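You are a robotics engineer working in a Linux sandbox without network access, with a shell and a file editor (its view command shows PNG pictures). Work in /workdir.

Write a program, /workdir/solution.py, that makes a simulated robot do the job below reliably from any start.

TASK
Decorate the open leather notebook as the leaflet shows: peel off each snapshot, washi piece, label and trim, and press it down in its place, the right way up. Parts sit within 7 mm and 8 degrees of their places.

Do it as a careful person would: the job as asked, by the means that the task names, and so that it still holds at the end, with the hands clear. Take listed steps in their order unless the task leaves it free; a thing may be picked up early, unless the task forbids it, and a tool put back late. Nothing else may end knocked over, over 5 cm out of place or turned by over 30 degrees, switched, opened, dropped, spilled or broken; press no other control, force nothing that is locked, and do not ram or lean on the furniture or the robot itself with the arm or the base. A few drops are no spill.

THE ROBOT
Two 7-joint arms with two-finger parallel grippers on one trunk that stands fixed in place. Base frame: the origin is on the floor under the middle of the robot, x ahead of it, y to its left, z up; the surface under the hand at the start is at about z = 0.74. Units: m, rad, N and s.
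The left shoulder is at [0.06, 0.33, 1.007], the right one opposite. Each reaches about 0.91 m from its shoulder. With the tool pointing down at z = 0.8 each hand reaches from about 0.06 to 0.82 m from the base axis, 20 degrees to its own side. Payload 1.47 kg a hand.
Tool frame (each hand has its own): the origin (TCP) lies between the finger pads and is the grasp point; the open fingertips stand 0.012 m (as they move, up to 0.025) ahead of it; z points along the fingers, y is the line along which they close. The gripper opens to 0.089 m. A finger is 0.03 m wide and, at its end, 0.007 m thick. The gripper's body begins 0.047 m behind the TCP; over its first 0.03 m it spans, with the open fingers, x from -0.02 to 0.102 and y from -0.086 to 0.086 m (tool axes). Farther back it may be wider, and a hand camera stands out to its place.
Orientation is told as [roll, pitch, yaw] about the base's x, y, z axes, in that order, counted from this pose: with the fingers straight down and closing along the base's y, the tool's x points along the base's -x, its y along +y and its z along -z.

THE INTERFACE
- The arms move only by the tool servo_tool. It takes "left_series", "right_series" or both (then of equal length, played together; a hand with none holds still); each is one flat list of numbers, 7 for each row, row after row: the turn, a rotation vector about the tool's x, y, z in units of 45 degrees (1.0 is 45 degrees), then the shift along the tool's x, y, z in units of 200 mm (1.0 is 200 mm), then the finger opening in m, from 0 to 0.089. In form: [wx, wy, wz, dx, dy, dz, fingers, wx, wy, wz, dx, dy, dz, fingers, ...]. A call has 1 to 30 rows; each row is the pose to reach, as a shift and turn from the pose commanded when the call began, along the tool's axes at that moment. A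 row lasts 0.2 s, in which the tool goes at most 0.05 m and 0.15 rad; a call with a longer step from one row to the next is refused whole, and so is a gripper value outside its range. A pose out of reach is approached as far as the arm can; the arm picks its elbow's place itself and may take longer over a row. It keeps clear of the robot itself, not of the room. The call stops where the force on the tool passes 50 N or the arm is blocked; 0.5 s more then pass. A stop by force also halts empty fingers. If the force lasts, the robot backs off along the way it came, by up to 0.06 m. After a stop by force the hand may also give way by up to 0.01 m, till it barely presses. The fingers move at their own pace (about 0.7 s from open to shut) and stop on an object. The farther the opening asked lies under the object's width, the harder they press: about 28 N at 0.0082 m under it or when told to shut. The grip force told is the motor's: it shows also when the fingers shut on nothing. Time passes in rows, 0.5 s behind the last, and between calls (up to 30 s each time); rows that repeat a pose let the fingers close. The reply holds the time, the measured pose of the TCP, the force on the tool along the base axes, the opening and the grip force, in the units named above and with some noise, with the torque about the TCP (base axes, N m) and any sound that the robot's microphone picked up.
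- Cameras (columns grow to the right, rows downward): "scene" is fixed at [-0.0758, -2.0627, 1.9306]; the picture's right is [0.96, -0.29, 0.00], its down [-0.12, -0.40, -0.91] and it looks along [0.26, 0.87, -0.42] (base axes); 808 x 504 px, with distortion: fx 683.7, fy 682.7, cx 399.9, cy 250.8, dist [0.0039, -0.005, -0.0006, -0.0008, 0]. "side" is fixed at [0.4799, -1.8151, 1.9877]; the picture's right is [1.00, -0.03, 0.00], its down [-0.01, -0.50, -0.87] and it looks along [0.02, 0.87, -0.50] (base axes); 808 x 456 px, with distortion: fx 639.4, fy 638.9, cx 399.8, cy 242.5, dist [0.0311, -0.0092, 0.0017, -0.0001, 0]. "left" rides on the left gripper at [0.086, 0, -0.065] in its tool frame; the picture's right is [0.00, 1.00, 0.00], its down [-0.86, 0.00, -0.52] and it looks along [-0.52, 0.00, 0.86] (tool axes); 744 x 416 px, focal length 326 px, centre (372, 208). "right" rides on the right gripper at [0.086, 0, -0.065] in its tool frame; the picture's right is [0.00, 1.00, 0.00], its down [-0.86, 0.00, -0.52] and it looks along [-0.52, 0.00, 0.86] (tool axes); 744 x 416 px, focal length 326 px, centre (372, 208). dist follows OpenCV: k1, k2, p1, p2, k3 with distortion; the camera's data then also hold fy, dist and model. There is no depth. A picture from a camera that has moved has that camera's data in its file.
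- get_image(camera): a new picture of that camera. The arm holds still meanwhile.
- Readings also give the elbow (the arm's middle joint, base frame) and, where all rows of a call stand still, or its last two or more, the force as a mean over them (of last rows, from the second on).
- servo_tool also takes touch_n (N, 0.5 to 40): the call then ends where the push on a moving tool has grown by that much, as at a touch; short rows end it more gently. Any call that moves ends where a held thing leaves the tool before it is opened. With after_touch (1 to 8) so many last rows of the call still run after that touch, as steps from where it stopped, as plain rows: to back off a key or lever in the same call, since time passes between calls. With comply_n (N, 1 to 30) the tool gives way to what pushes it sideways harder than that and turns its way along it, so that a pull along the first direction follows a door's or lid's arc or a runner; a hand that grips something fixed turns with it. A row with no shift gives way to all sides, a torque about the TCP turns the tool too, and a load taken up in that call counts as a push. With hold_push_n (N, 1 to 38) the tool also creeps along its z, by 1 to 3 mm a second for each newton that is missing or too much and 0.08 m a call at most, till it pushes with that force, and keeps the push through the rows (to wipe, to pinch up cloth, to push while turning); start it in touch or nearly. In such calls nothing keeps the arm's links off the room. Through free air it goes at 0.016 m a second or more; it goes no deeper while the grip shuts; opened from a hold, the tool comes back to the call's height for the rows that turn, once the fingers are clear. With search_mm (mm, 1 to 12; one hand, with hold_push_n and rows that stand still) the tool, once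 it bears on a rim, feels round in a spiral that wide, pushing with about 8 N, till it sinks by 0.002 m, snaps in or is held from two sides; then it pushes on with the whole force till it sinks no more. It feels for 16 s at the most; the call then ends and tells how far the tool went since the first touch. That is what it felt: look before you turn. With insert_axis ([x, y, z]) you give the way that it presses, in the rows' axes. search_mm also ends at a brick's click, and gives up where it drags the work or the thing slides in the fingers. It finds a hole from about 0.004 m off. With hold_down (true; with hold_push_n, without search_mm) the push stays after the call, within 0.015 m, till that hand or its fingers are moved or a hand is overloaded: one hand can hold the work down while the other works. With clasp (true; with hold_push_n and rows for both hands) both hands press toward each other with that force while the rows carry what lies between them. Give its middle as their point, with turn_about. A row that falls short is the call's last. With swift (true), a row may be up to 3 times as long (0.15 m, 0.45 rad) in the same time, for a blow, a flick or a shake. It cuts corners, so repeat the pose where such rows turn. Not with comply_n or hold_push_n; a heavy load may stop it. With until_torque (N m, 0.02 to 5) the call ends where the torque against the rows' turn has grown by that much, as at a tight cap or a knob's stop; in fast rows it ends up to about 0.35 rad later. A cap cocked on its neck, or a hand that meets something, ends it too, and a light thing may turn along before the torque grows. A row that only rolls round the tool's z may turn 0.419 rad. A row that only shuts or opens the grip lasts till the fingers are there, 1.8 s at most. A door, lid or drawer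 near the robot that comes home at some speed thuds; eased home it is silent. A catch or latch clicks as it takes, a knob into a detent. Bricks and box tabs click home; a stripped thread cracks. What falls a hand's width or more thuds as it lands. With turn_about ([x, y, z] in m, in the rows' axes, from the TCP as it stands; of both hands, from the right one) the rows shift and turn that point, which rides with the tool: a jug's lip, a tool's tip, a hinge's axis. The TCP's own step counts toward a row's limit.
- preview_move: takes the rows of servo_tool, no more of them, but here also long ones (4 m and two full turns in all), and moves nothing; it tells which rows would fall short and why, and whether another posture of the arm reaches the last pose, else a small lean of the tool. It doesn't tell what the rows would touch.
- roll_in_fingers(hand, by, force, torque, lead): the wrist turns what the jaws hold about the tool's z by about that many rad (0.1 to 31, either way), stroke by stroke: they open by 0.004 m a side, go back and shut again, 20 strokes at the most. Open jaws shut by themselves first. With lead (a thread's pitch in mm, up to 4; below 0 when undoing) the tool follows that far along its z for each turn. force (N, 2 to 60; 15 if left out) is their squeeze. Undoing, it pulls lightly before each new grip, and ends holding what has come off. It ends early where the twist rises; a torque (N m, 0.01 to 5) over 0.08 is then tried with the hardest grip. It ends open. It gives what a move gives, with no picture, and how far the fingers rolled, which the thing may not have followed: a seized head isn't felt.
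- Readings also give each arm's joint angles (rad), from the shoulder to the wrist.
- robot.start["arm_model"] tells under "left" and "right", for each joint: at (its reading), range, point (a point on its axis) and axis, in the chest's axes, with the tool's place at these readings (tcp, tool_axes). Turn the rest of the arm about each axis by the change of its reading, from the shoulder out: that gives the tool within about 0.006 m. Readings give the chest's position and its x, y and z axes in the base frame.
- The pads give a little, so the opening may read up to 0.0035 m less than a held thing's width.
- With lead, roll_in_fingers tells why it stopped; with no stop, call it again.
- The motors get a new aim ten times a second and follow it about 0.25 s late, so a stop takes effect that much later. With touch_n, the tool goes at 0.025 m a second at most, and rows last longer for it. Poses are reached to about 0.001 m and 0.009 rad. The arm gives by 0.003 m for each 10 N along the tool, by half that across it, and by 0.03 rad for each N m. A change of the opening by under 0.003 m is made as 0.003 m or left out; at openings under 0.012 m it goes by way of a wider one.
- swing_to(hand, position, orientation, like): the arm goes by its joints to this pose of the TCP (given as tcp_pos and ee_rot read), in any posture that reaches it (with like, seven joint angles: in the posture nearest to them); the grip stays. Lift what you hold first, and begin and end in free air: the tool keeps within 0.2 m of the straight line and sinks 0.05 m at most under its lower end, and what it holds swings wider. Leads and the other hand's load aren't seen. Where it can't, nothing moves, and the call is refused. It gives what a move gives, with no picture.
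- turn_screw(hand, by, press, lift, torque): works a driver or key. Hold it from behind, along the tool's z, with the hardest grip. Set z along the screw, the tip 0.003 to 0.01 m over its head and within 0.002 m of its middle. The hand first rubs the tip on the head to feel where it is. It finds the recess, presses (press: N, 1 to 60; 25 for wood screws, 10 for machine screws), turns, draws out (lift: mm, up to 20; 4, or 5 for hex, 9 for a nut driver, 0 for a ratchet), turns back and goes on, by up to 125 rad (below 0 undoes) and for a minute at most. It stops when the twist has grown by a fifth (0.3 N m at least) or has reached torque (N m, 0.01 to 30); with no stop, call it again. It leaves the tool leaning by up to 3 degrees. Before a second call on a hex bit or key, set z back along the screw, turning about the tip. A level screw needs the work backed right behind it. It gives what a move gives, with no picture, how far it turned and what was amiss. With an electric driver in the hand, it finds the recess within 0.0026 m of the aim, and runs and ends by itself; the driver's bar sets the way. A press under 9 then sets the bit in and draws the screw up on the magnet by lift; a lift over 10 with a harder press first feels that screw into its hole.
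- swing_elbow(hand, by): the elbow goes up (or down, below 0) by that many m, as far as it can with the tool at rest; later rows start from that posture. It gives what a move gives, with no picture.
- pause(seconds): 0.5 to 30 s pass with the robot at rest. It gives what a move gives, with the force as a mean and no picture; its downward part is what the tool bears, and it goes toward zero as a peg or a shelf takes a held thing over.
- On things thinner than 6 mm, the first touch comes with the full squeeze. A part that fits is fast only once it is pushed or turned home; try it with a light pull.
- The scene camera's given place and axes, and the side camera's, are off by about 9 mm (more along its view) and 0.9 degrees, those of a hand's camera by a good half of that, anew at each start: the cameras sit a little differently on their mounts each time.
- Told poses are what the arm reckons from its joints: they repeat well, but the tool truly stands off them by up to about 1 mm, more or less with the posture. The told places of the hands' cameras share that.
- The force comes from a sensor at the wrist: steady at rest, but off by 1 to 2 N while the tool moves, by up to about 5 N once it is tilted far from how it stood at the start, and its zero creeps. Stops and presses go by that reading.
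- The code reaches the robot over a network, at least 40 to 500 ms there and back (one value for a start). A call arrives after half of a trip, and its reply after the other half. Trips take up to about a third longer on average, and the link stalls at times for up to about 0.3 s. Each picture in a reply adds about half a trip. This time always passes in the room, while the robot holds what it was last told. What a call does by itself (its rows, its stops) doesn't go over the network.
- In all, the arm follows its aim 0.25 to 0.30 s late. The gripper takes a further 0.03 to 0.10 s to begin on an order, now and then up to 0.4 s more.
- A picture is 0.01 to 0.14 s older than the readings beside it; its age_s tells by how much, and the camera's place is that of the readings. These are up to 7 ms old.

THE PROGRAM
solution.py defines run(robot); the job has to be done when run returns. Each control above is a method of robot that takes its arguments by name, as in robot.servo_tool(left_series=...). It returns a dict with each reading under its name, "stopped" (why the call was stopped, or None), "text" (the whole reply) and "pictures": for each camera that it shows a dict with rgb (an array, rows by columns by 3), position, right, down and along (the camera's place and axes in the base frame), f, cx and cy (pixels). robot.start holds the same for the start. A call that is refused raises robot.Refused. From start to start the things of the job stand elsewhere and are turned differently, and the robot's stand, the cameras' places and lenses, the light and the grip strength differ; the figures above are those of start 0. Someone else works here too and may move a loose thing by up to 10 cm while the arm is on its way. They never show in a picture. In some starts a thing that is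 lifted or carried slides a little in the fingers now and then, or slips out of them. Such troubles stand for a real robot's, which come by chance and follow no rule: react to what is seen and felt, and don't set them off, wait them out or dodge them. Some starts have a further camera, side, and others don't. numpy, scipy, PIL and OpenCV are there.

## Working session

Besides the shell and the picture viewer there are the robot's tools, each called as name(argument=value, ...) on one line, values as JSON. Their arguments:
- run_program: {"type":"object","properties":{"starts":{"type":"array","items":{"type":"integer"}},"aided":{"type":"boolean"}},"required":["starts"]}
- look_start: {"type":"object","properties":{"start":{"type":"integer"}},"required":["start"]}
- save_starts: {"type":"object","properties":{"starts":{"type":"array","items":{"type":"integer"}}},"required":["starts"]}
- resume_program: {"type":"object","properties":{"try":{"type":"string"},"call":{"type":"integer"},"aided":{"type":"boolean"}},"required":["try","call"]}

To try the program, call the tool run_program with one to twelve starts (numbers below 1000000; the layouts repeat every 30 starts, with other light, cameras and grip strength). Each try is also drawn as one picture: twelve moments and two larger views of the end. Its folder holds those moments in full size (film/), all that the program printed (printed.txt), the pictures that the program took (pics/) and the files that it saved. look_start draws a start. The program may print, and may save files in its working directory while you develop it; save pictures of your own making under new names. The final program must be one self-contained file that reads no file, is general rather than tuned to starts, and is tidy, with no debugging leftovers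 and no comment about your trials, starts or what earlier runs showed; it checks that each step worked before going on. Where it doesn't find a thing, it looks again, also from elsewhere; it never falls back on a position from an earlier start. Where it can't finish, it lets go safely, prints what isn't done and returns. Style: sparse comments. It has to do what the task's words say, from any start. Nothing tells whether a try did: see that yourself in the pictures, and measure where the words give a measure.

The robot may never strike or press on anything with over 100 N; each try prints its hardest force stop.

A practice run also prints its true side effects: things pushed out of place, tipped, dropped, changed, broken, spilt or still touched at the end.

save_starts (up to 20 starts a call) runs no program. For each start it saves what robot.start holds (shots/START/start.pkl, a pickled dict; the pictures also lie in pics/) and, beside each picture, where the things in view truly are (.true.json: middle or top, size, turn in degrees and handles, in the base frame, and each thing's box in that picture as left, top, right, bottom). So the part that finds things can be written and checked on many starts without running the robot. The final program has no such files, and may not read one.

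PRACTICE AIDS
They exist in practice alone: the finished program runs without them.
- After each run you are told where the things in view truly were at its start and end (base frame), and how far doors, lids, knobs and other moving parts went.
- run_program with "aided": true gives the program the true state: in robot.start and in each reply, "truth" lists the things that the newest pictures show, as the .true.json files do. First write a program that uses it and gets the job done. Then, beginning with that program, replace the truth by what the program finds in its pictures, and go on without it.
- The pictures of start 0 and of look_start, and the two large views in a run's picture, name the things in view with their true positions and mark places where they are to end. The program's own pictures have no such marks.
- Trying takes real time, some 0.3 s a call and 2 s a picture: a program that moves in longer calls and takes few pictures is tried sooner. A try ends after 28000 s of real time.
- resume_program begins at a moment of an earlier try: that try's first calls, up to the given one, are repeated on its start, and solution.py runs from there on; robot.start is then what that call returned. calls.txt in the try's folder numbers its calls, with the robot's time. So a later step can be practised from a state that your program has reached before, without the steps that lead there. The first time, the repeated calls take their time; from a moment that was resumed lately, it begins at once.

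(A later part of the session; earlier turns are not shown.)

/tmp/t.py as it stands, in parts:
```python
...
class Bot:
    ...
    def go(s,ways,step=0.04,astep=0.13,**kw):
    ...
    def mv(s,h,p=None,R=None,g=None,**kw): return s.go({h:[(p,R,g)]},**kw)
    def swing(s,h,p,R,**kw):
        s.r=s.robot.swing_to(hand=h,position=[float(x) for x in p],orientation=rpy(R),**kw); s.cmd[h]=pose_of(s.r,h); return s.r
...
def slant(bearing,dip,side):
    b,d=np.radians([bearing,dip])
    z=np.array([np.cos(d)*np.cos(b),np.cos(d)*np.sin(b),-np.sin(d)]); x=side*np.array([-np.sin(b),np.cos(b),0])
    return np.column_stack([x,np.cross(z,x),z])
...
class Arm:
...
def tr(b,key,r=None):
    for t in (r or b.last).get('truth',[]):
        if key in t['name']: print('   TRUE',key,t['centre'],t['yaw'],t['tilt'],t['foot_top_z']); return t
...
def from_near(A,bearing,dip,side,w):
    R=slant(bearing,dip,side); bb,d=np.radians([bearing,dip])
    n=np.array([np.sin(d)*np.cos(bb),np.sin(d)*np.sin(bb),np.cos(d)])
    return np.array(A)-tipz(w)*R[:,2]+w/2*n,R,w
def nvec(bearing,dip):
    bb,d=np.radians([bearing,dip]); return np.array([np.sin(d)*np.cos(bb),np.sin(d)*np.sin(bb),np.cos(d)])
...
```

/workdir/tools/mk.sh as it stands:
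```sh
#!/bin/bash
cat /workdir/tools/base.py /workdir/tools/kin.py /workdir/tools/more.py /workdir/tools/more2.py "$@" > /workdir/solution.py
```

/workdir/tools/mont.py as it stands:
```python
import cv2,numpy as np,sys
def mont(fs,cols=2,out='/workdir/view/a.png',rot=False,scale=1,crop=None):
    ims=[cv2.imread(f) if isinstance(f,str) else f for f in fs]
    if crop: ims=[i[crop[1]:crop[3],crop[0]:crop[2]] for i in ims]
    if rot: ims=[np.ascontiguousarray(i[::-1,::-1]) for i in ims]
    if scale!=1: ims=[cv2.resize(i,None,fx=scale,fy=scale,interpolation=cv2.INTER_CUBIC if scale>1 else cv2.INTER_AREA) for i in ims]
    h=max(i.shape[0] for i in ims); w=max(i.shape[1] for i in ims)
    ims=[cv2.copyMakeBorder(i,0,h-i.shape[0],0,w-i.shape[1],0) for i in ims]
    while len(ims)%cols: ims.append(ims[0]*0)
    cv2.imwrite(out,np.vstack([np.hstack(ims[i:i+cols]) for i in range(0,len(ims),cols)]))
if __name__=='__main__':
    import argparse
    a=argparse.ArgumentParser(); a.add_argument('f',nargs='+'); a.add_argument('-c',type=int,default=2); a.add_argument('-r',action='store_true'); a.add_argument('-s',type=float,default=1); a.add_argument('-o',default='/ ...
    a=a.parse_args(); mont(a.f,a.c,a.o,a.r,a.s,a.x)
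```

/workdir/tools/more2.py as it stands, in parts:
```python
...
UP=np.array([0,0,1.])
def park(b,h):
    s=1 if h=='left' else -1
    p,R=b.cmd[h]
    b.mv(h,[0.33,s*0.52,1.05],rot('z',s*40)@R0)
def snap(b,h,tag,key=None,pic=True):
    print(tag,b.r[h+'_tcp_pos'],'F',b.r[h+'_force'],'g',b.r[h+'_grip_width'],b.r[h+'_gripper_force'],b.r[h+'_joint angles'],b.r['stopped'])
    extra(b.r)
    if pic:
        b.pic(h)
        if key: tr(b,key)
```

run_program(starts=[8], aided=true)

```text
start 8: the program ran to its end; ended at 38 s after 29 calls; force stops 0; side effects: spread dotted is still touched; picture: runs/022_start8/film.png
truly, at the start (base frame, m): small lake snapshot middle [0.548, 0.297, 0.819], turned -90.0 degrees; small meadow snapshot middle [0.536, 0.192, 0.819], turned -90.0 degrees; small sunset snapshot middle [0.536, -0.192, 0.819], turned -90.0 degrees; small snow snapshot middle [0.546, -0.297, 0.819], turned -90.0 degrees; long beige washi piece middle [0.398, 0.215, 0.787], turned 0.0 degrees; long teal washi piece middle [0.398, 0.165, 0.787], turned 0.0 degrees; long red washi piece middle [0.398, -0.165, 0.787], turned 0.0 degrees; long blue washi piece middle [0.398, -0.215, 0.787], turned 0.0 degrees; yellow caption label middle [0.535, 0.382, 0.819], turned 0.0 degrees; pink caption label middle [0.535, -0.382, 0.819], turned 0.0 degrees; stick-on wax seal middle [0.387, 0.29, 0.79], turned -90.0 degrees; stick-on gold star middle [0.388, 0.36, 0.79], turned -90.0 degrees; stick-on purple heart middle [0.387, -0.29, 0.79], turned -90.0 degrees; stick-on mint button middle [0.387, -0.36, 0.79], turned -90.0 degrees; sticker project board middle [0.455, 0.0, 0.779], turned -90.0 degrees; open leather notebook middle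 [0.49, 0.0, 0.75], turned -90.0 degrees
truly, at the end (base frame, m): small lake snapshot middle [0.548, 0.297, 0.819], turned -90.0 degrees; small meadow snapshot middle [0.536, 0.192, 0.819], turned -90.0 degrees; small sunset snapshot middle [0.536, -0.192, 0.819], turned -90.0 degrees; small snow snapshot middle [0.546, -0.297, 0.819], turned -90.0 degrees; long beige washi piece middle [0.398, 0.215, 0.787], turned 0.0 degrees; long teal washi piece middle [0.398, 0.165, 0.787], turned 0.0 degrees; long red washi piece middle [0.398, -0.165, 0.787], turned 0.0 degrees; long blue washi piece middle [0.415, -0.216, 0.827], turned -2.0 degrees; yellow caption label middle [0.535, 0.382, 0.819], turned 0.0 degrees; pink caption label middle [0.535, -0.382, 0.819], turned 0.0 degrees; stick-on wax seal middle [0.387, 0.29, 0.79], turned -90.0 degrees; stick-on gold star middle [0.388, 0.36, 0.79], turned -90.0 degrees; stick-on purple heart middle [0.387, -0.29, 0.79], turned -90.0 degrees; stick-on mint button middle [0.387, -0.36, 0.79], turned -90.0 degrees; sticker project board middle [0.455, 0.0, 0.779], turned -90.0 degrees; open leather notebook middle [0.49, 0.0, 0.75], turned -90.0 degrees

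   TRUE blue [0.398, -0.215, 0.787] 0.0 0 [0.787, 0.787]
touch [0.3583, -0.2152, 0.8055] F [0.1, 0.0, -0.1] g 0.0216 0.0 [-1.107, -0.962, 2.14, 1.78, 0.452, 0.618, 2.567] None
   TRUE blue [0.398, -0.215, 0.787] 0.0 0 [0.787, 0.787]
scoop [0.3627, -0.2152, 0.8155] F [-1.6, -0.8, 0.5] g 0.0221 1.0 [-1.11, -0.949, 2.126, 1.775, 0.447, 0.632, 2.555] None
   TRUE blue [0.399, -0.215, 0.792] 0.0 0 [0.787, 0.798]
shut [0.3623, -0.2145, 0.818] F [6.4, 0.3, 11.2] g 0.0024 25.1 [-1.086, -0.96, 2.107, 1.787, 0.445, 0.621, 2.574] None
   TRUE blue [0.39, -0.214, 0.81] 1.0 61 [0.787, 0.834]
   TRUE board [0.455, 0.0, 0.779] -90.0 0 [0.74, 0.819]
peel 0.004 [0.3582, -0.2149, 0.8153] F [7.1, 0.5, 13.9] g 0.0043 26.1 [-1.086, -0.958, 2.112, 1.785, 0.45, 0.627, 2.571] None
peel 0.007 [0.3578, -0.2149, 0.8154] F [6.2, 0.0, 11.0] g 0.0043 25.9 [-1.087, -0.956, 2.114, 1.784, 0.452, 0.632, 2.566] None
peel 0.010 [0.3585, -0.215, 0.8164] F [5.0, 0.3, 10.2] g 0.0036 25.3 [-1.091, -0.953, 2.114, 1.78, 0.452, 0.637, 2.562] None
   TRUE blue [0.39, -0.214, 0.808] 0.0 54 [0.787, 0.83]
peel 0.013 [0.3603, -0.2149, 0.8187] F [5.8, 0.1, 9.6] g 0.0019 24.7 [-1.094, -0.951, 2.112, 1.777, 0.45, 0.642, 2.559] None
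peel 0.016 [0.3621, -0.2148, 0.8207] F [6.0, -0.7, 8.0] g 0.0007 23.1 [-1.096, -0.948, 2.11, 1.775, 0.45, 0.644, 2.553] None
peel 0.020 [0.3616, -0.2144, 0.8211] F [3.1, 0.0, 4.9] g 0.0005 23.1 [-1.103, -0.939, 2.115, 1.775, 0.452, 0.649, 2.538] None
   TRUE blue [0.387, -0.214, 0.81] 0.0 61 [0.787, 0.833]
peel 0.025 [0.363, -0.2156, 0.8267] F [-0.1, 0.4, 0.0] g 0.0005 23.1 [-1.101, -0.939, 2.105, 1.763, 0.449, 0.665, 2.543] None
peel 0.030 [0.3657, -0.2161, 0.8309] F [0.3, 0.1, -0.1] g 0.0005 22.6 [-1.108, -0.934, 2.101, 1.756, 0.447, 0.674, 2.536] None
   TRUE blue [0.404, -0.215, 0.803] 0.0 20 [0.787, 0.82]
peel 0.040 [0.3708, -0.2161, 0.8396] F [0.1, 0.0, -0.1] g 0.0005 23.0 [-1.115, -0.925, 2.091, 1.745, 0.443, 0.688, 2.525] None
peel 0.050 [0.3763, -0.2158, 0.8483] F [0.2, 0.1, -0.2] g 0.0005 23.2 [-1.131, -0.902, 2.096, 1.737, 0.412, 0.696, 2.531] None
   TRUE blue [0.412, -0.215, 0.812] -1.0 37 [0.787, 0.837]
peel 0.060 [0.3811, -0.2156, 0.8572] F [0.1, 0.0, -0.1] g 0.0005 23.3 [-1.136, -0.894, 2.086, 1.724, 0.408, 0.712, 2.52] None
peel 0.080 [0.3912, -0.2165, 0.8745] F [0.1, 0.1, 0.0] g 0.0005 23.4 [-1.154, -0.881, 2.068, 1.693, 0.401, 0.745, 2.501] None
   TRUE blue [0.416, -0.216, 0.827] -2.0 63 [0.792, 0.863]
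   TRUE board [0.455, 0.0, 0.779] -90.0 0 [0.74, 0.819]
```

```bash
cd /workdir; head -22 runs/022_start8/printed.txt; python3 tools/mont.py -c 3 -x 130 120 620 416 runs/022_start8/pics/0[0-9][1-9]_left.png runs/022_start8/pics/0[1-9]0_left.png; ls runs/022_start8/pics; python3 tools/mont.py -c 3 -x 130 120 620 416 $(ls runs/022_start8/pics/*_left.png | tail -n +2)
```

```text
   seed [ 0.83  0.5   0.51  1.74 -0.91  1.   -2.91] None
   seed [ 1.9   0.57 -0.77  1.8  -0.16  0.74  2.93] [ 0.65  0.65 -0.11  1.69  0.16  0.9   2.03]
   seed [-0.99 -0.8   2.03  1.79  0.3   0.76  2.63] [-2.21 -0.7   2.69  1.68  0.42  0.95  1.87]
-2.2863820858712396 [-0.99   -0.8003  2.0269  1.791   0.2985  0.7583  2.6308]
above [0.354, -0.2148, 0.8156] F [0.2, 0.2, 0.0] g 0.0216 0.2 [-1.087, -0.944, 2.121, 1.787, 0.436, 0.635, 2.576] None
   TRUE blue [0.398, -0.215, 0.787] 0.0 0 [0.787, 0.787]
in [0.3532, -0.2151, 0.8056] F [0.3, 0.1, 0.1] g 0.0216 0.1 [-1.094, -0.958, 2.136, 1.789, 0.449, 0.62, 2.576] None
   TRUE blue [0.398, -0.215, 0.787] 0.0 0 [0.787, 0.787]
touch [0.3583, -0.2152, 0.8055] F [0.1, 0.0, -0.1] g 0.0216 0.0 [-1.107, -0.962, 2.14, 1.78, 0.452, 0.618, 2.567] None
   TRUE blue [0.398, -0.215, 0.787] 0.0 0 [0.787, 0.787]
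scoop [0.3627, -0.2152, 0.8155] F [-1.6, -0.8, 0.5] g 0.0221 1.0 [-1.11, -0.949, 2.126, 1.775, 0.447, 0.632, 2.555] None
   TRUE blue [0.399, -0.215, 0.792] 0.0 0 [0.787, 0.798]
shut [0.3623, -0.2145, 0.818] F [6.4, 0.3, 11.2] g 0.0024 25.1 [-1.086, -0.96, 2.107, 1.787, 0.445, 0.621, 2.574] None
   TRUE blue [0.39, -0.214, 0.81] 1.0 61 [0.787, 0.834]
   TRUE board [0.455, 0.0, 0.779] -90.0 0 [0.74, 0.819]
peel 0.004 [0.3582, -0.2149, 0.8153] F [7.1, 0.5, 13.9] g 0.0043 26.1 [-1.086, -0.958, 2.112, 1.785, 0.45, 0.627, 2.571] None
peel 0.007 [0.3578, -0.2149, 0.8154] F [6.2, 0.0, 11.0] g 0.0043 25.9 [-1.087, -0.956, 2.114, 1.784, 0.452, 0.632, 2.566] None
peel 0.010 [0.3585, -0.215, 0.8164] F [5.0, 0.3, 10.2] g 0.0036 25.3 [-1.091, -0.953, 2.114, 1.78, 0.452, 0.637, 2.562] None
   TRUE blue [0.39, -0.214, 0.808] 0.0 54 [0.787, 0.83]
peel 0.013 [0.3603, -0.2149, 0.8187] F [5.8, 0.1, 9.6] g 0.0019 24.7 [-1.094, -0.951, 2.112, 1.777, 0.45, 0.642, 2.559] None
peel 0.016 [0.3621, -0.2148, 0.8207] F [6.0, -0.7, 8.0] g 0.0007 23.1 [-1.096, -0.948, 2.11, 1.775, 0.45, 0.644, 2.553] None
peel 0.020 [0.3616, -0.2144, 0.8211] F [3.1, 0.0, 4.9] g 0.0005 23.1 [-1.103, -0.939, 2.115, 1.775, 0.452, 0.649, 2.538] None
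000_left.json
000_left.png
000_right.json
000_right.png
000_scene.json
000_scene.png
000_side.json
000_side.png
005_left.json
005_left.png
007_left.json
007_left.png
009_left.json
009_left.png
012_left.json
012_left.png
014_left.json
014_left.png
019_left.json
019_left.png
024_left.json
024_left.png
027_left.json
027_left.png
031_left.json
031_left.png
035_left.json
035_left.png[ WARN:0@0.095] global loadsave.cpp:275 findDecoder imread_('runs/022_start8/pics/0[1-9]0_left.png'): can't open/read file: check file path/integrity
Traceback (most recent call last):
  File "/workdir/tools/mont.py", line 14, in <module>
    a=a.parse_args(); mont(a.f,a.c,a.o,a.r,a.s,a.x)
                      ~~~~^^^^^^^^^^^^^^^^^^^^^^^^^
  File "/workdir/tools/mont.py", line 4, in mont
    if crop: ims=[i[crop[1]:crop[3],crop[0]:crop[2]] for i in ims]
                  ~^^^^^^^^^^^^^^^^^^^^^^^^^^^^^^^^^
TypeError: 'NoneType' object is not subscriptable
```

View /workdir/view/a.png

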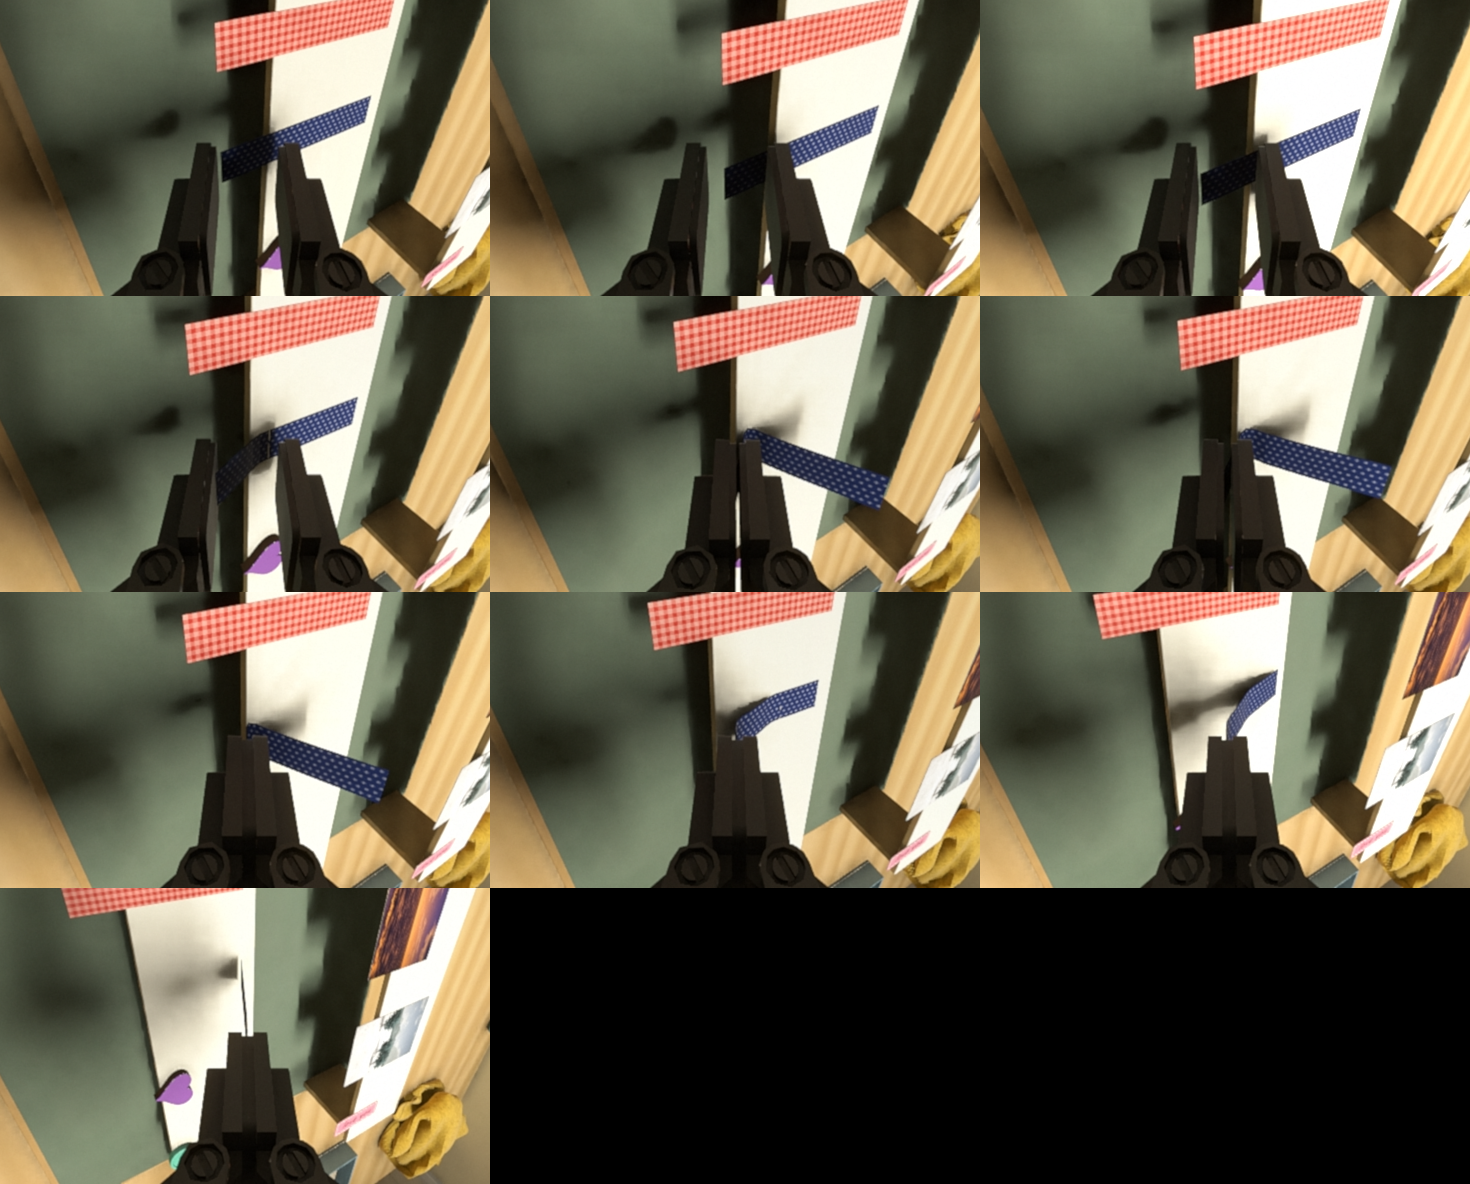

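```bash
cd /workdir; python3 tools/mont.py -c 2 -s 3.5 -x 320 190 540 350 runs/022_start8/pics/0{12,14,24,27,31,35}_left.png
```

```text
(no output)
```

View /workdir/view/a.png

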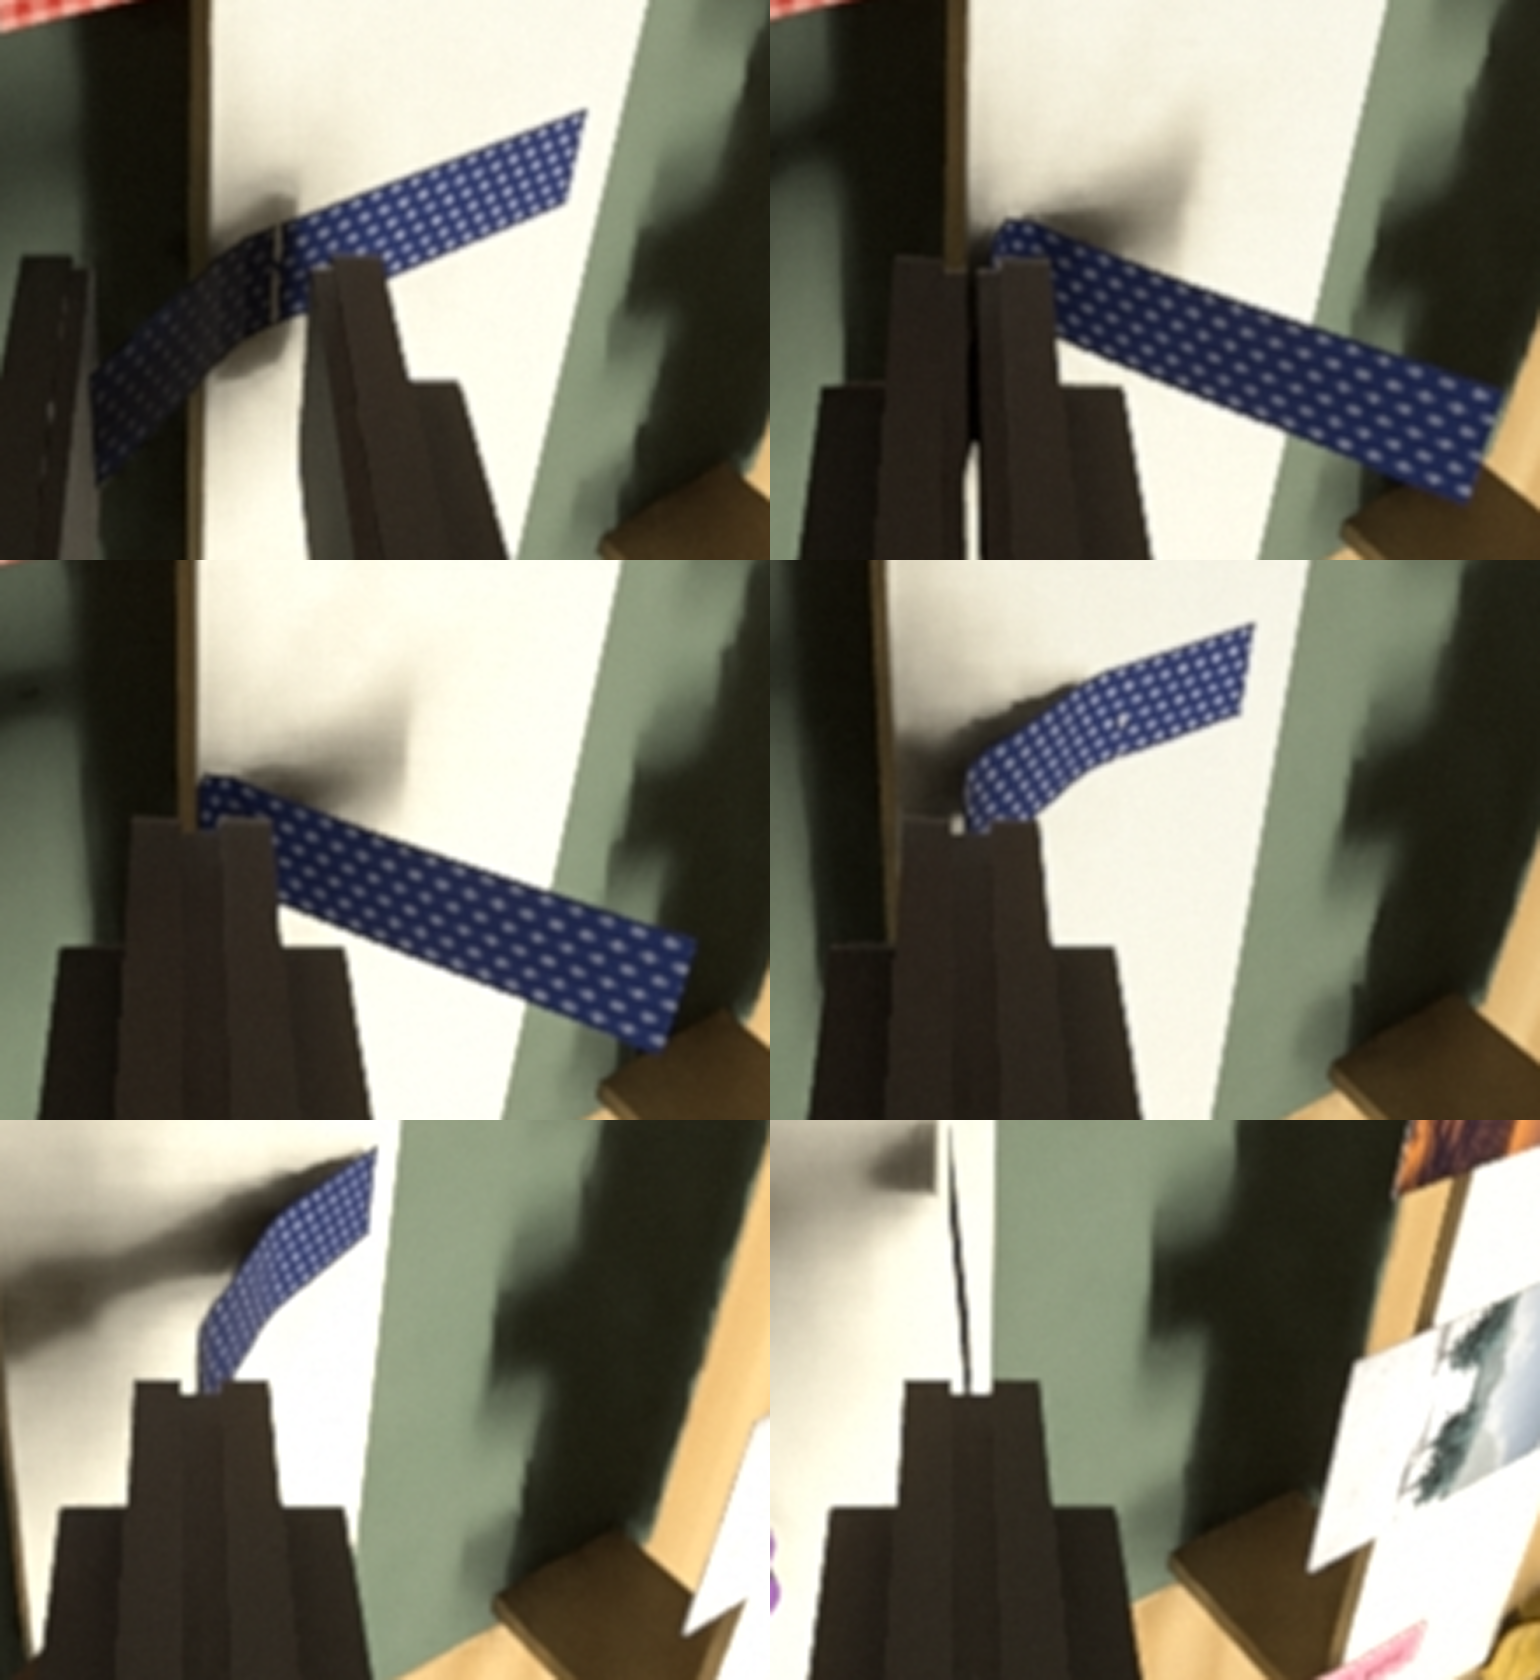

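```bash
cd /workdir; cat >> tools/more2.py <<'EOF'
def pick(b,h,E,dip,side,g,L,key,bias=0.001):
    P=lambda A,w=0: from_near(A,0,dip,side,w); d=np.radians(dip); z=slant(0,dip,side)[:,2]; n=nvec(0,dip); w=0.022
    arc=lambda t: E+0.022*np.array([-np.cos(t),0,np.sin(t)])+g*z
    A0=arc(0)+[-0.005,0,0]
    b.go({h:[P(A0+[0,0,0.05],w),P(A0+[0,0,0.015],w)]})
    T=arc(d)+bias*n
    b.go({h:[P(A0,w),P(arc(0),w),P(arc(d/3),w),P(arc(2*d/3),w),P(T,w)]},step=0.004); snap(b,h,'scoop',key)
    b.go({h:[P(T,0.012),P(T,0.0),P(T,0.0)]}); snap(b,h,'shut',key)
    for s in (0.005,0.01,0.015,0.02,0.03,0.04,0.06,0.08):
        b.go({h:[P(T+s*np.array([0.5,0,0.866]))]},step=0.003); snap(b,h,'peel %.3f'%s,key,s in(0.01,0.02,0.04,0.08))
    b.go({h:[P(T+[0.03,0,0.11])]})
    tr(b,'board')
def lay(b,h,tgt,bearing,dip,side,g,L,key,H=0.012):
    e=np.array([np.cos(np.radians(bearing)),np.sin(np.radians(bearing)),0]); z=slant(bearing,dip,side)[:,2]
    P=lambda A,w=0,d=dip: from_near(A,bearing,d,side,w)
    far=tgt+L*e; S=far-(L-g)*z
    b.go({h:[P(S+0.09*UP),P(S+0.004*UP)]}); snap(b,h,'over',key)
    A=tgt+(g+0.003)*e+H*UP
    b.go({h:[P(S-0.012*e-0.008*UP),P((S+A)/2-0.008*e),P(A)]},step=0.006); snap(b,h,'laid',key)
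    return A,e,P
EOF
cat > exp/e17.py <<'EOF'
def run(robot):
    b=Bot(robot); N=np.array([0.49,0,0]); key='blue'; L=0.08; h='left'; side=1; g=0.010
    park(b,'right')
    E=N+[-0.110,-0.215,0.787]; dip=60
    tgt=N+[0.0581-0.04,0.0169,0.753]
    a=Arm(robot.start,h)
    p,R,_=from_near(E+[-0.03,0,0.08],0,dip,side,0)
    b.swing(h,p,R,like=[1.9,0.57,-0.77,1.8,-0.16,0.74,2.9])
    pick(b,h,E,dip,side,g,L,key)
    A,e,P=lay(b,h,tgt,0,dip,side,g,L,key)
    for w in (0.015,0.03,0.045,0.06):
        b.go({h:[P(A,w)]}); snap(b,h,'open %.3f'%w,key,w in(0.015,0.06))
    A1=A-0.006*UP
    b.go({h:[P(A1,0.06,75)]},step=0.01); snap(b,h,'75',key)
    b.go({h:[P(A1,0.06,90)]},step=0.01); snap(b,h,'90',key)
    b.go({h:[P(A1,0.06,94)]},step=0.01); snap(b,h,'94',key)
EOF
tools/mk.sh exp/e17.py
```

```text
(no output)
```

run_program(starts=[8], aided=true)

```text
start 8: the program ran to its end; ended at 50 s after 36 calls; force stops 0; side effects: spread dotted is still touched; picture: runs/023_start8/film.png
truly, at the start (base frame, m): small lake snapshot middle [0.548, 0.297, 0.819], turned -90.0 degrees; small meadow snapshot middle [0.536, 0.192, 0.819], turned -90.0 degrees; small sunset snapshot middle [0.536, -0.192, 0.819], turned -90.0 degrees; small snow snapshot middle [0.546, -0.297, 0.819], turned -90.0 degrees; long beige washi piece middle [0.398, 0.215, 0.787], turned 0.0 degrees; long teal washi piece middle [0.398, 0.165, 0.787], turned 0.0 degrees; long red washi piece middle [0.398, -0.165, 0.787], turned 0.0 degrees; long blue washi piece middle [0.398, -0.215, 0.787], turned 0.0 degrees; yellow caption label middle [0.535, 0.382, 0.819], turned 0.0 degrees; pink caption label middle [0.535, -0.382, 0.819], turned 0.0 degrees; stick-on wax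 seal middle [0.387, 0.29, 0.79], turned -90.0 degrees; stick-on gold star middle [0.388, 0.36, 0.79], turned -90.0 degrees; stick-on purple heart middle [0.387, -0.29, 0.79], turned -90.0 degrees; stick-on mint button middle [0.387, -0.36, 0.79], turned -90.0 degrees; sticker project board middle [0.455, 0.0, 0.779], turned -90.0 degrees; open leather notebook middle [0.49, 0.0, 0.75], turned -90.0 degrees
truly, at the end (base frame, m): small lake snapshot middle [0.548, 0.297, 0.819], turned -90.0 degrees; small meadow snapshot middle [0.536, 0.192, 0.819], turned -90.0 degrees; small sunset snapshot middle [0.536, -0.192, 0.819], turned -90.0 degrees; small snow snapshot middle [0.546, -0.297, 0.819], turned -90.0 degrees; long beige washi piece middle [0.398, 0.215, 0.787], turned 0.0 degrees; long teal washi piece middle [0.398, 0.165, 0.787], turned 0.0 degrees; long red washi piece middle [0.398, -0.165, 0.787], turned 0.0 degrees; long blue washi piece middle [0.553, 0.017, 0.766], turned 0.0 degrees; yellow caption label middle [0.535, 0.382, 0.819], turned 0.0 degrees; pink caption label middle [0.535, -0.382, 0.819], turned 0.0 degrees; stick-on wax seal middle [0.387, 0.29, 0.79], turned -90.0 degrees; stick-on gold star middle [0.388, 0.36, 0.79], turned -90.0 degrees; stick-on purple heart middle [0.387, -0.29, 0.79], turned -90.0 degrees; stick-on mint button middle [0.387, -0.36, 0.79], turned -90.0 degrees; open leather notebook middle [0.489, 0.0, 0.75], turned -90.0 degrees; sticker project board middle [0.455, 0.0, 0.779], turned -90.0 degrees
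791] None
   TRUE blue [0.406, -0.215, 0.802] 0.0 15 [0.787, 0.817]
peel 0.015 [0.3703, -0.215, 0.8316] F [0.0, -0.1, 0.3] g 0.0005 22.9 [1.866, 0.764, -0.819, 1.775, 0.054, 0.611, 2.784] None
peel 0.020 [0.3732, -0.2151, 0.836] F [0.0, 0.0, 0.0] g 0.0005 23.5 [1.862, 0.759, -0.82, 1.77, 0.052, 0.62, 2.779] None
   TRUE blue [0.41, -0.215, 0.806] 0.0 27 [0.787, 0.826]
peel 0.030 [0.3778, -0.2146, 0.845] F [0.2, 0.0, -0.2] g 0.0005 22.9 [1.855, 0.749, -0.826, 1.758, 0.049, 0.637, 2.766] None
peel 0.040 [0.3831, -0.2146, 0.8533] F [0.2, -0.1, -0.2] g 0.0005 23.1 [1.848, 0.738, -0.831, 1.747, 0.045, 0.651, 2.754] None
   TRUE blue [0.416, -0.215, 0.815] 0.0 44 [0.787, 0.843]
peel 0.060 [0.3932, -0.2149, 0.8709] F [-0.1, -0.1, 0.0] g 0.0005 22.7 [1.831, 0.719, -0.838, 1.719, 0.04, 0.682, 2.73] None
peel 0.080 [0.4035, -0.2142, 0.8875] F [0.0, 0.0, 0.0] g 0.0005 23.2 [1.812, 0.703, -0.843, 1.689, 0.037, 0.716, 2.705] None
   TRUE blue [0.428, -0.215, 0.842] 0.0 63 [0.807, 0.878]
   TRUE board [0.455, 0.0, 0.779] -90.0 0 [0.74, 0.819]
over [0.5416, 0.0171, 0.8385] F [0.1, 0.0, -0.1] g 0.0005 22.9 [1.461, 0.494, -0.838, 2.197, 0.016, 0.202, 2.314] None
   TRUE blue [0.566, 0.017, 0.794] 0.0 62 [0.758, 0.829]
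laid [0.5098, 0.0175, 0.7867] F [2.3, -0.1, 0.0] g 0.0005 23.0 [1.485, 0.578, -0.789, 2.29, 0.058, 0.061, 2.37] None
   TRUE blue [0.549, 0.017, 0.765] 0.0 2 [0.753, 0.776]
open 0.015 [0.5159, 0.0174, 0.7909] F [0.1, 0.1, 0.1] g 0.0149 0.1 [1.47, 0.572, -0.785, 2.272, 0.056, 0.073, 2.358] None
   TRUE blue [0.549, 0.017, 0.765] 0.0 0 [0.753, 0.777]
open 0.030 [0.5225, 0.0172, 0.7944] F [0.2, 0.1, 0.0] g 0.03 0.1 [1.449, 0.571, -0.777, 2.255, 0.054, 0.086, 2.346] None
open 0.045 [0.5297, 0.0173, 0.7971] F [0.3, 0.2, 0.4] g 0.0449 0.1 [1.426, 0.572, -0.766, 2.234, 0.056, 0.096, 2.334] None
open 0.060 [0.5374, 0.0174, 0.7981] F [0.3, -0.5, 0.1] g 0.06 0.1 [1.396, 0.578, -0.75, 2.213, 0.058, 0.103, 2.32] None
   TRUE blue [0.549, 0.017, 0.765] 0.0 1 [0.753, 0.776]
75 [0.5452, 0.0171, 0.7876] F [0.2, 0.0, -0.1] g 0.06 0.1 [1.065, 0.546, -0.471, 2.014, 0.168, 0.426, 2.098] None
   TRUE blue [0.55, 0.017, 0.765] 0.0 2 [0.753, 0.777]
90 [0.5522, 0.0172, 0.7809] F [0.0, 1.0, -0.1] g 0.06 0.1 [0.867, 0.644, -0.347, 1.744, 0.283, 0.803, 1.951] None
   TRUE blue [0.552, 0.017, 0.766] 0.0 2 [0.753, 0.779]
94 [0.5534, 0.0168, 0.778] F [-0.4, 0.5, -0.3] g 0.06 0.0 [0.824, 0.686, -0.325, 1.66, 0.305, 0.906, 1.929] None
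   TRUE blue [0.553, 0.017, 0.766] 0.0 2 [0.753, 0.779]
```

```bash
cd /workdir; cat > tools/last.sh <<'EOF'
#!/bin/bash
# last.sh [hand] : print + montage of last run
d=$(ls -d /workdir/runs/* | tail -1); echo $d
python3 /workdir/tools/mont.py -c ${2:-3} -x 130 110 620 416 $(ls $d/pics/*_${1:-left}.png | grep -v 000_ | tail -n ${3:-15})
EOF
chmod +x tools/last.sh; tools/last.sh; cat $(ls -d runs/* | tail -1)/printed.txt
```

```text
/workdir/runs/023_start8
scoop [0.3721, -0.2151, 0.8248] F [0.1, 0.0, -0.2] g 0.0216 0.0 [1.855, 0.778, -0.81, 1.773, 0.059, 0.6, 2.786] None
   TRUE blue [0.403, -0.215, 0.798] 0.0 0 [0.787, 0.809]
shut [0.3639, -0.2143, 0.8199] F [1.2, 0.7, 3.2] g 0.0005 22.8 [1.88, 0.78, -0.815, 1.792, 0.058, 0.586, 2.806] None
   TRUE blue [0.403, -0.214, 0.798] 0.0 0 [0.787, 0.81]
peel 0.005 [0.3652, -0.2144, 0.8227] F [0.2, -0.1, -0.1] g 0.0005 23.8 [1.873, 0.775, -0.813, 1.787, 0.058, 0.597, 2.796] None
peel 0.010 [0.3677, -0.2142, 0.827] F [0.2, 0.4, -0.1] g 0.0005 22.5 [1.871, 0.77, -0.817, 1.782, 0.054, 0.606, 2.791] None
   TRUE blue [0.406, -0.215, 0.802] 0.0 15 [0.787, 0.817]
peel 0.015 [0.3703, -0.215, 0.8316] F [0.0, -0.1, 0.3] g 0.0005 22.9 [1.866, 0.764, -0.819, 1.775, 0.054, 0.611, 2.784] None
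peel 0.020 [0.3732, -0.2151, 0.836] F [0.0, 0.0, 0.0] g 0.0005 23.5 [1.862, 0.759, -0.82, 1.77, 0.052, 0.62, 2.779] None
   TRUE blue [0.41, -0.215, 0.806] 0.0 27 [0.787, 0.826]
peel 0.030 [0.3778, -0.2146, 0.845] F [0.2, 0.0, -0.2] g 0.0005 22.9 [1.855, 0.749, -0.826, 1.758, 0.049, 0.637, 2.766] None
peel 0.040 [0.3831, -0.2146, 0.8533] F [0.2, -0.1, -0.2] g 0.0005 23.1 [1.848, 0.738, -0.831, 1.747, 0.045, 0.651, 2.754] None
   TRUE blue [0.416, -0.215, 0.815] 0.0 44 [0.787, 0.843]
peel 0.060 [0.3932, -0.2149, 0.8709] F [-0.1, -0.1, 0.0] g 0.0005 22.7 [1.831, 0.719, -0.838, 1.719, 0.04, 0.682, 2.73] None
peel 0.080 [0.4035, -0.2142, 0.8875] F [0.0, 0.0, 0.0] g 0.0005 23.2 [1.812, 0.703, -0.843, 1.689, 0.037, 0.716, 2.705] None
   TRUE blue [0.428, -0.215, 0.842] 0.0 63 [0.807, 0.878]
   TRUE board [0.455, 0.0, 0.779] -90.0 0 [0.74, 0.819]
over [0.5416, 0.0171, 0.8385] F [0.1, 0.0, -0.1] g 0.0005 22.9 [1.461, 0.494, -0.838, 2.197, 0.016, 0.202, 2.314] None
   TRUE blue [0.566, 0.017, 0.794] 0.0 62 [0.758, 0.829]
laid [0.5098, 0.0175, 0.7867] F [2.3, -0.1, 0.0] g 0.0005 23.0 [1.485, 0.578, -0.789, 2.29, 0.058, 0.061, 2.37] None
   TRUE blue [0.549, 0.017, 0.765] 0.0 2 [0.753, 0.776]
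open 0.015 [0.5159, 0.0174, 0.7909] F [0.1, 0.1, 0.1] g 0.0149 0.1 [1.47, 0.572, -0.785, 2.272, 0.056, 0.073, 2.358] None
   TRUE blue [0.549, 0.017, 0.765] 0.0 0 [0.753, 0.777]
open 0.030 [0.5225, 0.0172, 0.7944] F [0.2, 0.1, 0.0] g 0.03 0.1 [1.449, 0.571, -0.777, 2.255, 0.054, 0.086, 2.346] None
open 0.045 [0.5297, 0.0173, 0.7971] F [0.3, 0.2, 0.4] g 0.0449 0.1 [1.426, 0.572, -0.766, 2.234, 0.056, 0.096, 2.334] None
open 0.060 [0.5374, 0.0174, 0.7981] F [0.3, -0.5, 0.1] g 0.06 0.1 [1.396, 0.578, -0.75, 2.213, 0.058, 0.103, 2.32] None
   TRUE blue [0.549, 0.017, 0.765] 0.0 1 [0.753, 0.776]
75 [0.5452, 0.0171, 0.7876] F [0.2, 0.0, -0.1] g 0.06 0.1 [1.065, 0.546, -0.471, 2.014, 0.168, 0.426, 2.098] None
   TRUE blue [0.55, 0.017, 0.765] 0.0 2 [0.753, 0.777]
90 [0.5522, 0.0172, 0.7809] F [0.0, 1.0, -0.1] g 0.06 0.1 [0.867, 0.644, -0.347, 1.744, 0.283, 0.803, 1.951] None
   TRUE blue [0.552, 0.017, 0.766] 0.0 2 [0.753, 0.779]
94 [0.5534, 0.0168, 0.778] F [-0.4, 0.5, -0.3] g 0.06 0.0 [0.824, 0.686, -0.325, 1.66, 0.305, 0.906, 1.929] None
   TRUE blue [0.553, 0.017, 0.766] 0.0 2 [0.753, 0.779]
```

View /workdir/view/a.png

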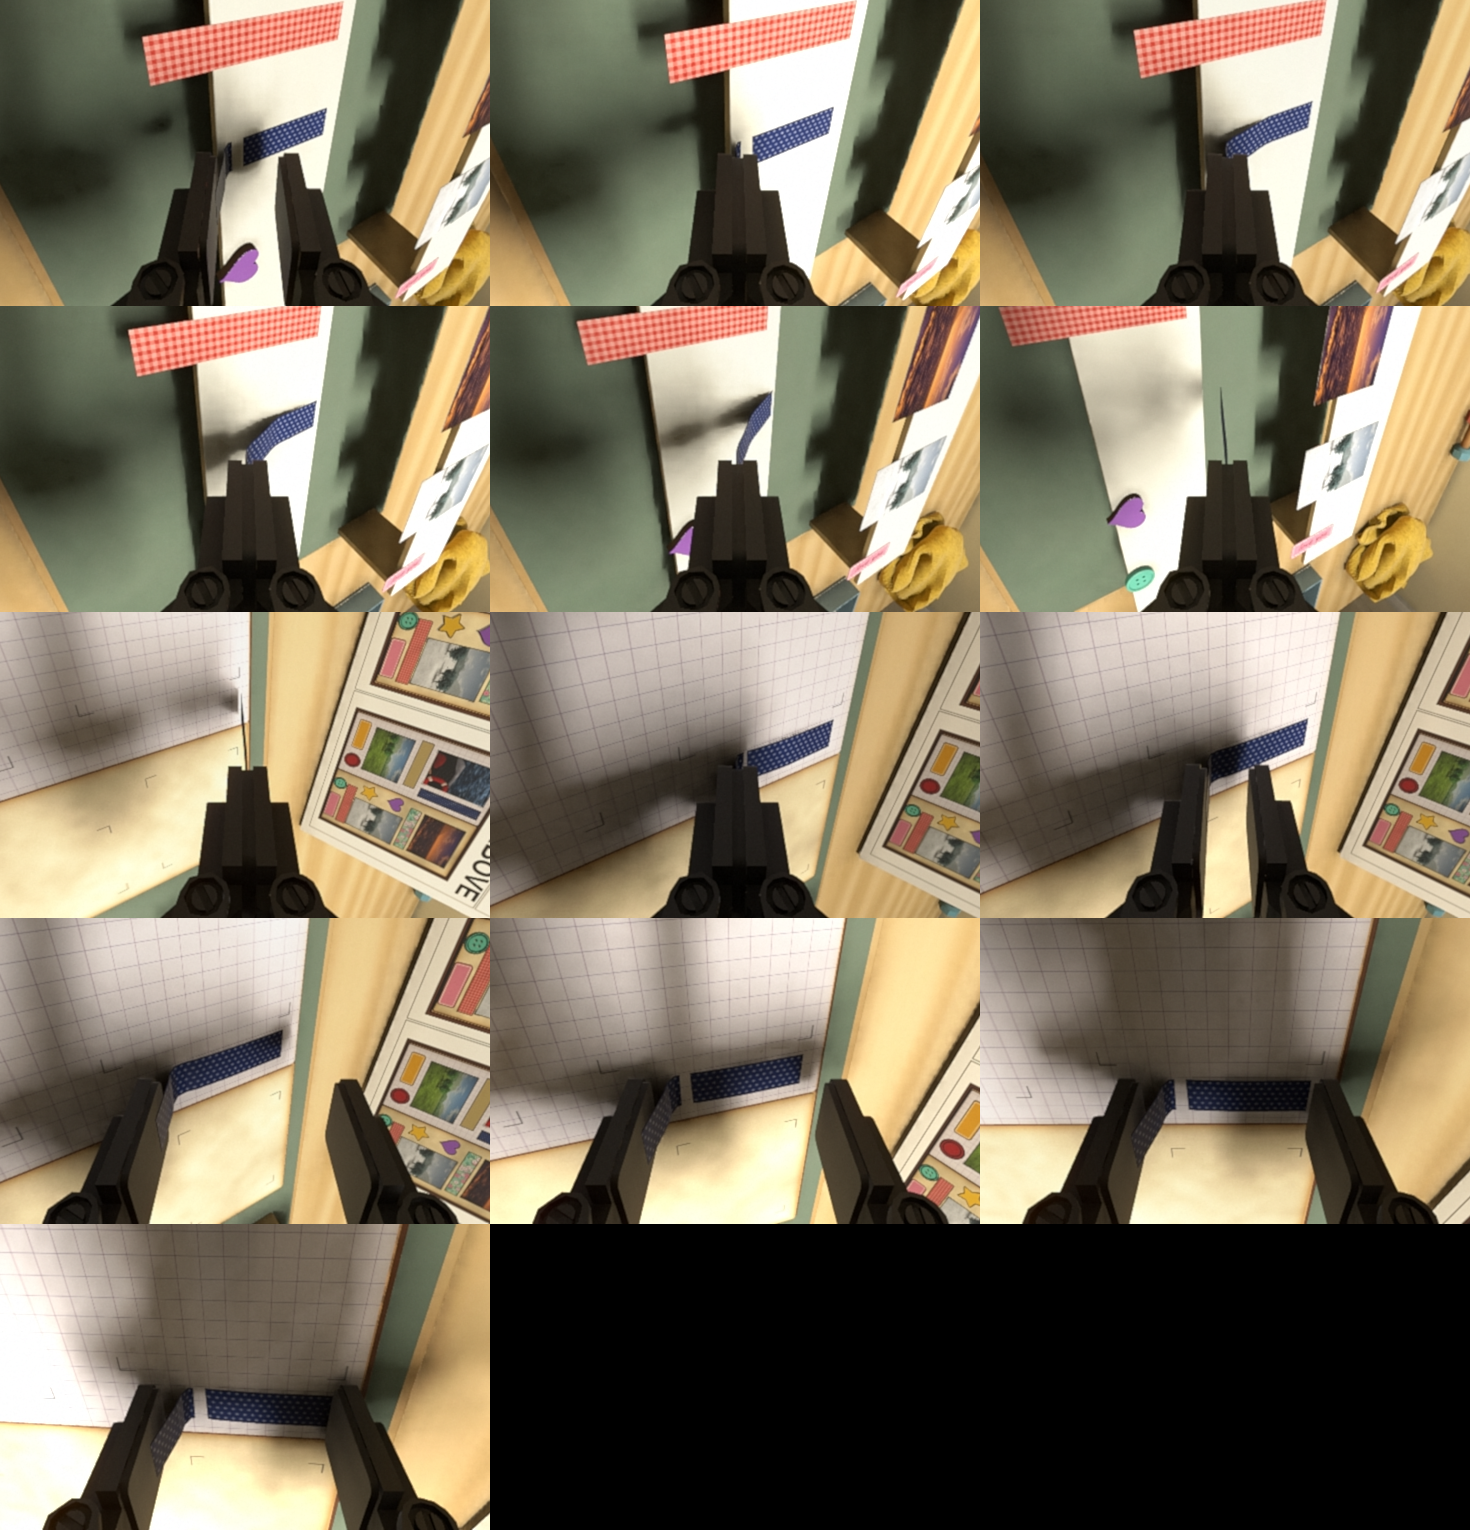

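```bash
cd /workdir; cat runs/023_start8/calls.txt | cut -c1-150 | tail -22
```

```text
15 25.8 s servo_tool
16 26.1 s get_image
17 28.4 s servo_tool
18 30.6 s servo_tool
19 30.9 s get_image
20 32.3 s servo_tool
21 35.3 s servo_tool
22 35.5 s get_image
23 38.8 s servo_tool
24 39.1 s get_image
25 40.8 s servo_tool
26 41.1 s get_image
27 42.2 s servo_tool
28 43.2 s servo_tool
29 44.3 s servo_tool
30 44.5 s get_image
31 46.0 s servo_tool
32 46.3 s get_image
33 47.9 s servo_tool
34 48.1 s get_image
35 49.3 s servo_tool
36 49.5 s get_image
```

```bash
cd /workdir; cat > exp/e18.py <<'EOF'
def run(robot):
    b=Bot(robot); key='blue'; h='left'; side=1; dip=60
    p,R=b.cmd[h]
    for s in (0.004,0.008,0.012,0.02,0.03):
        b.mv(h,p+[-s,0,0],R,step=0.004); snap(b,h,'back %.3f'%s,key)
    b.mv(h,p+[-0.03,0,0.04],R,step=0.01); snap(b,h,'up',key)
    b.robot.pause(seconds=3); snap(b,h,'wait',key)
EOF
tools/mk.sh exp/e18.py
```

```text
(no output)
```

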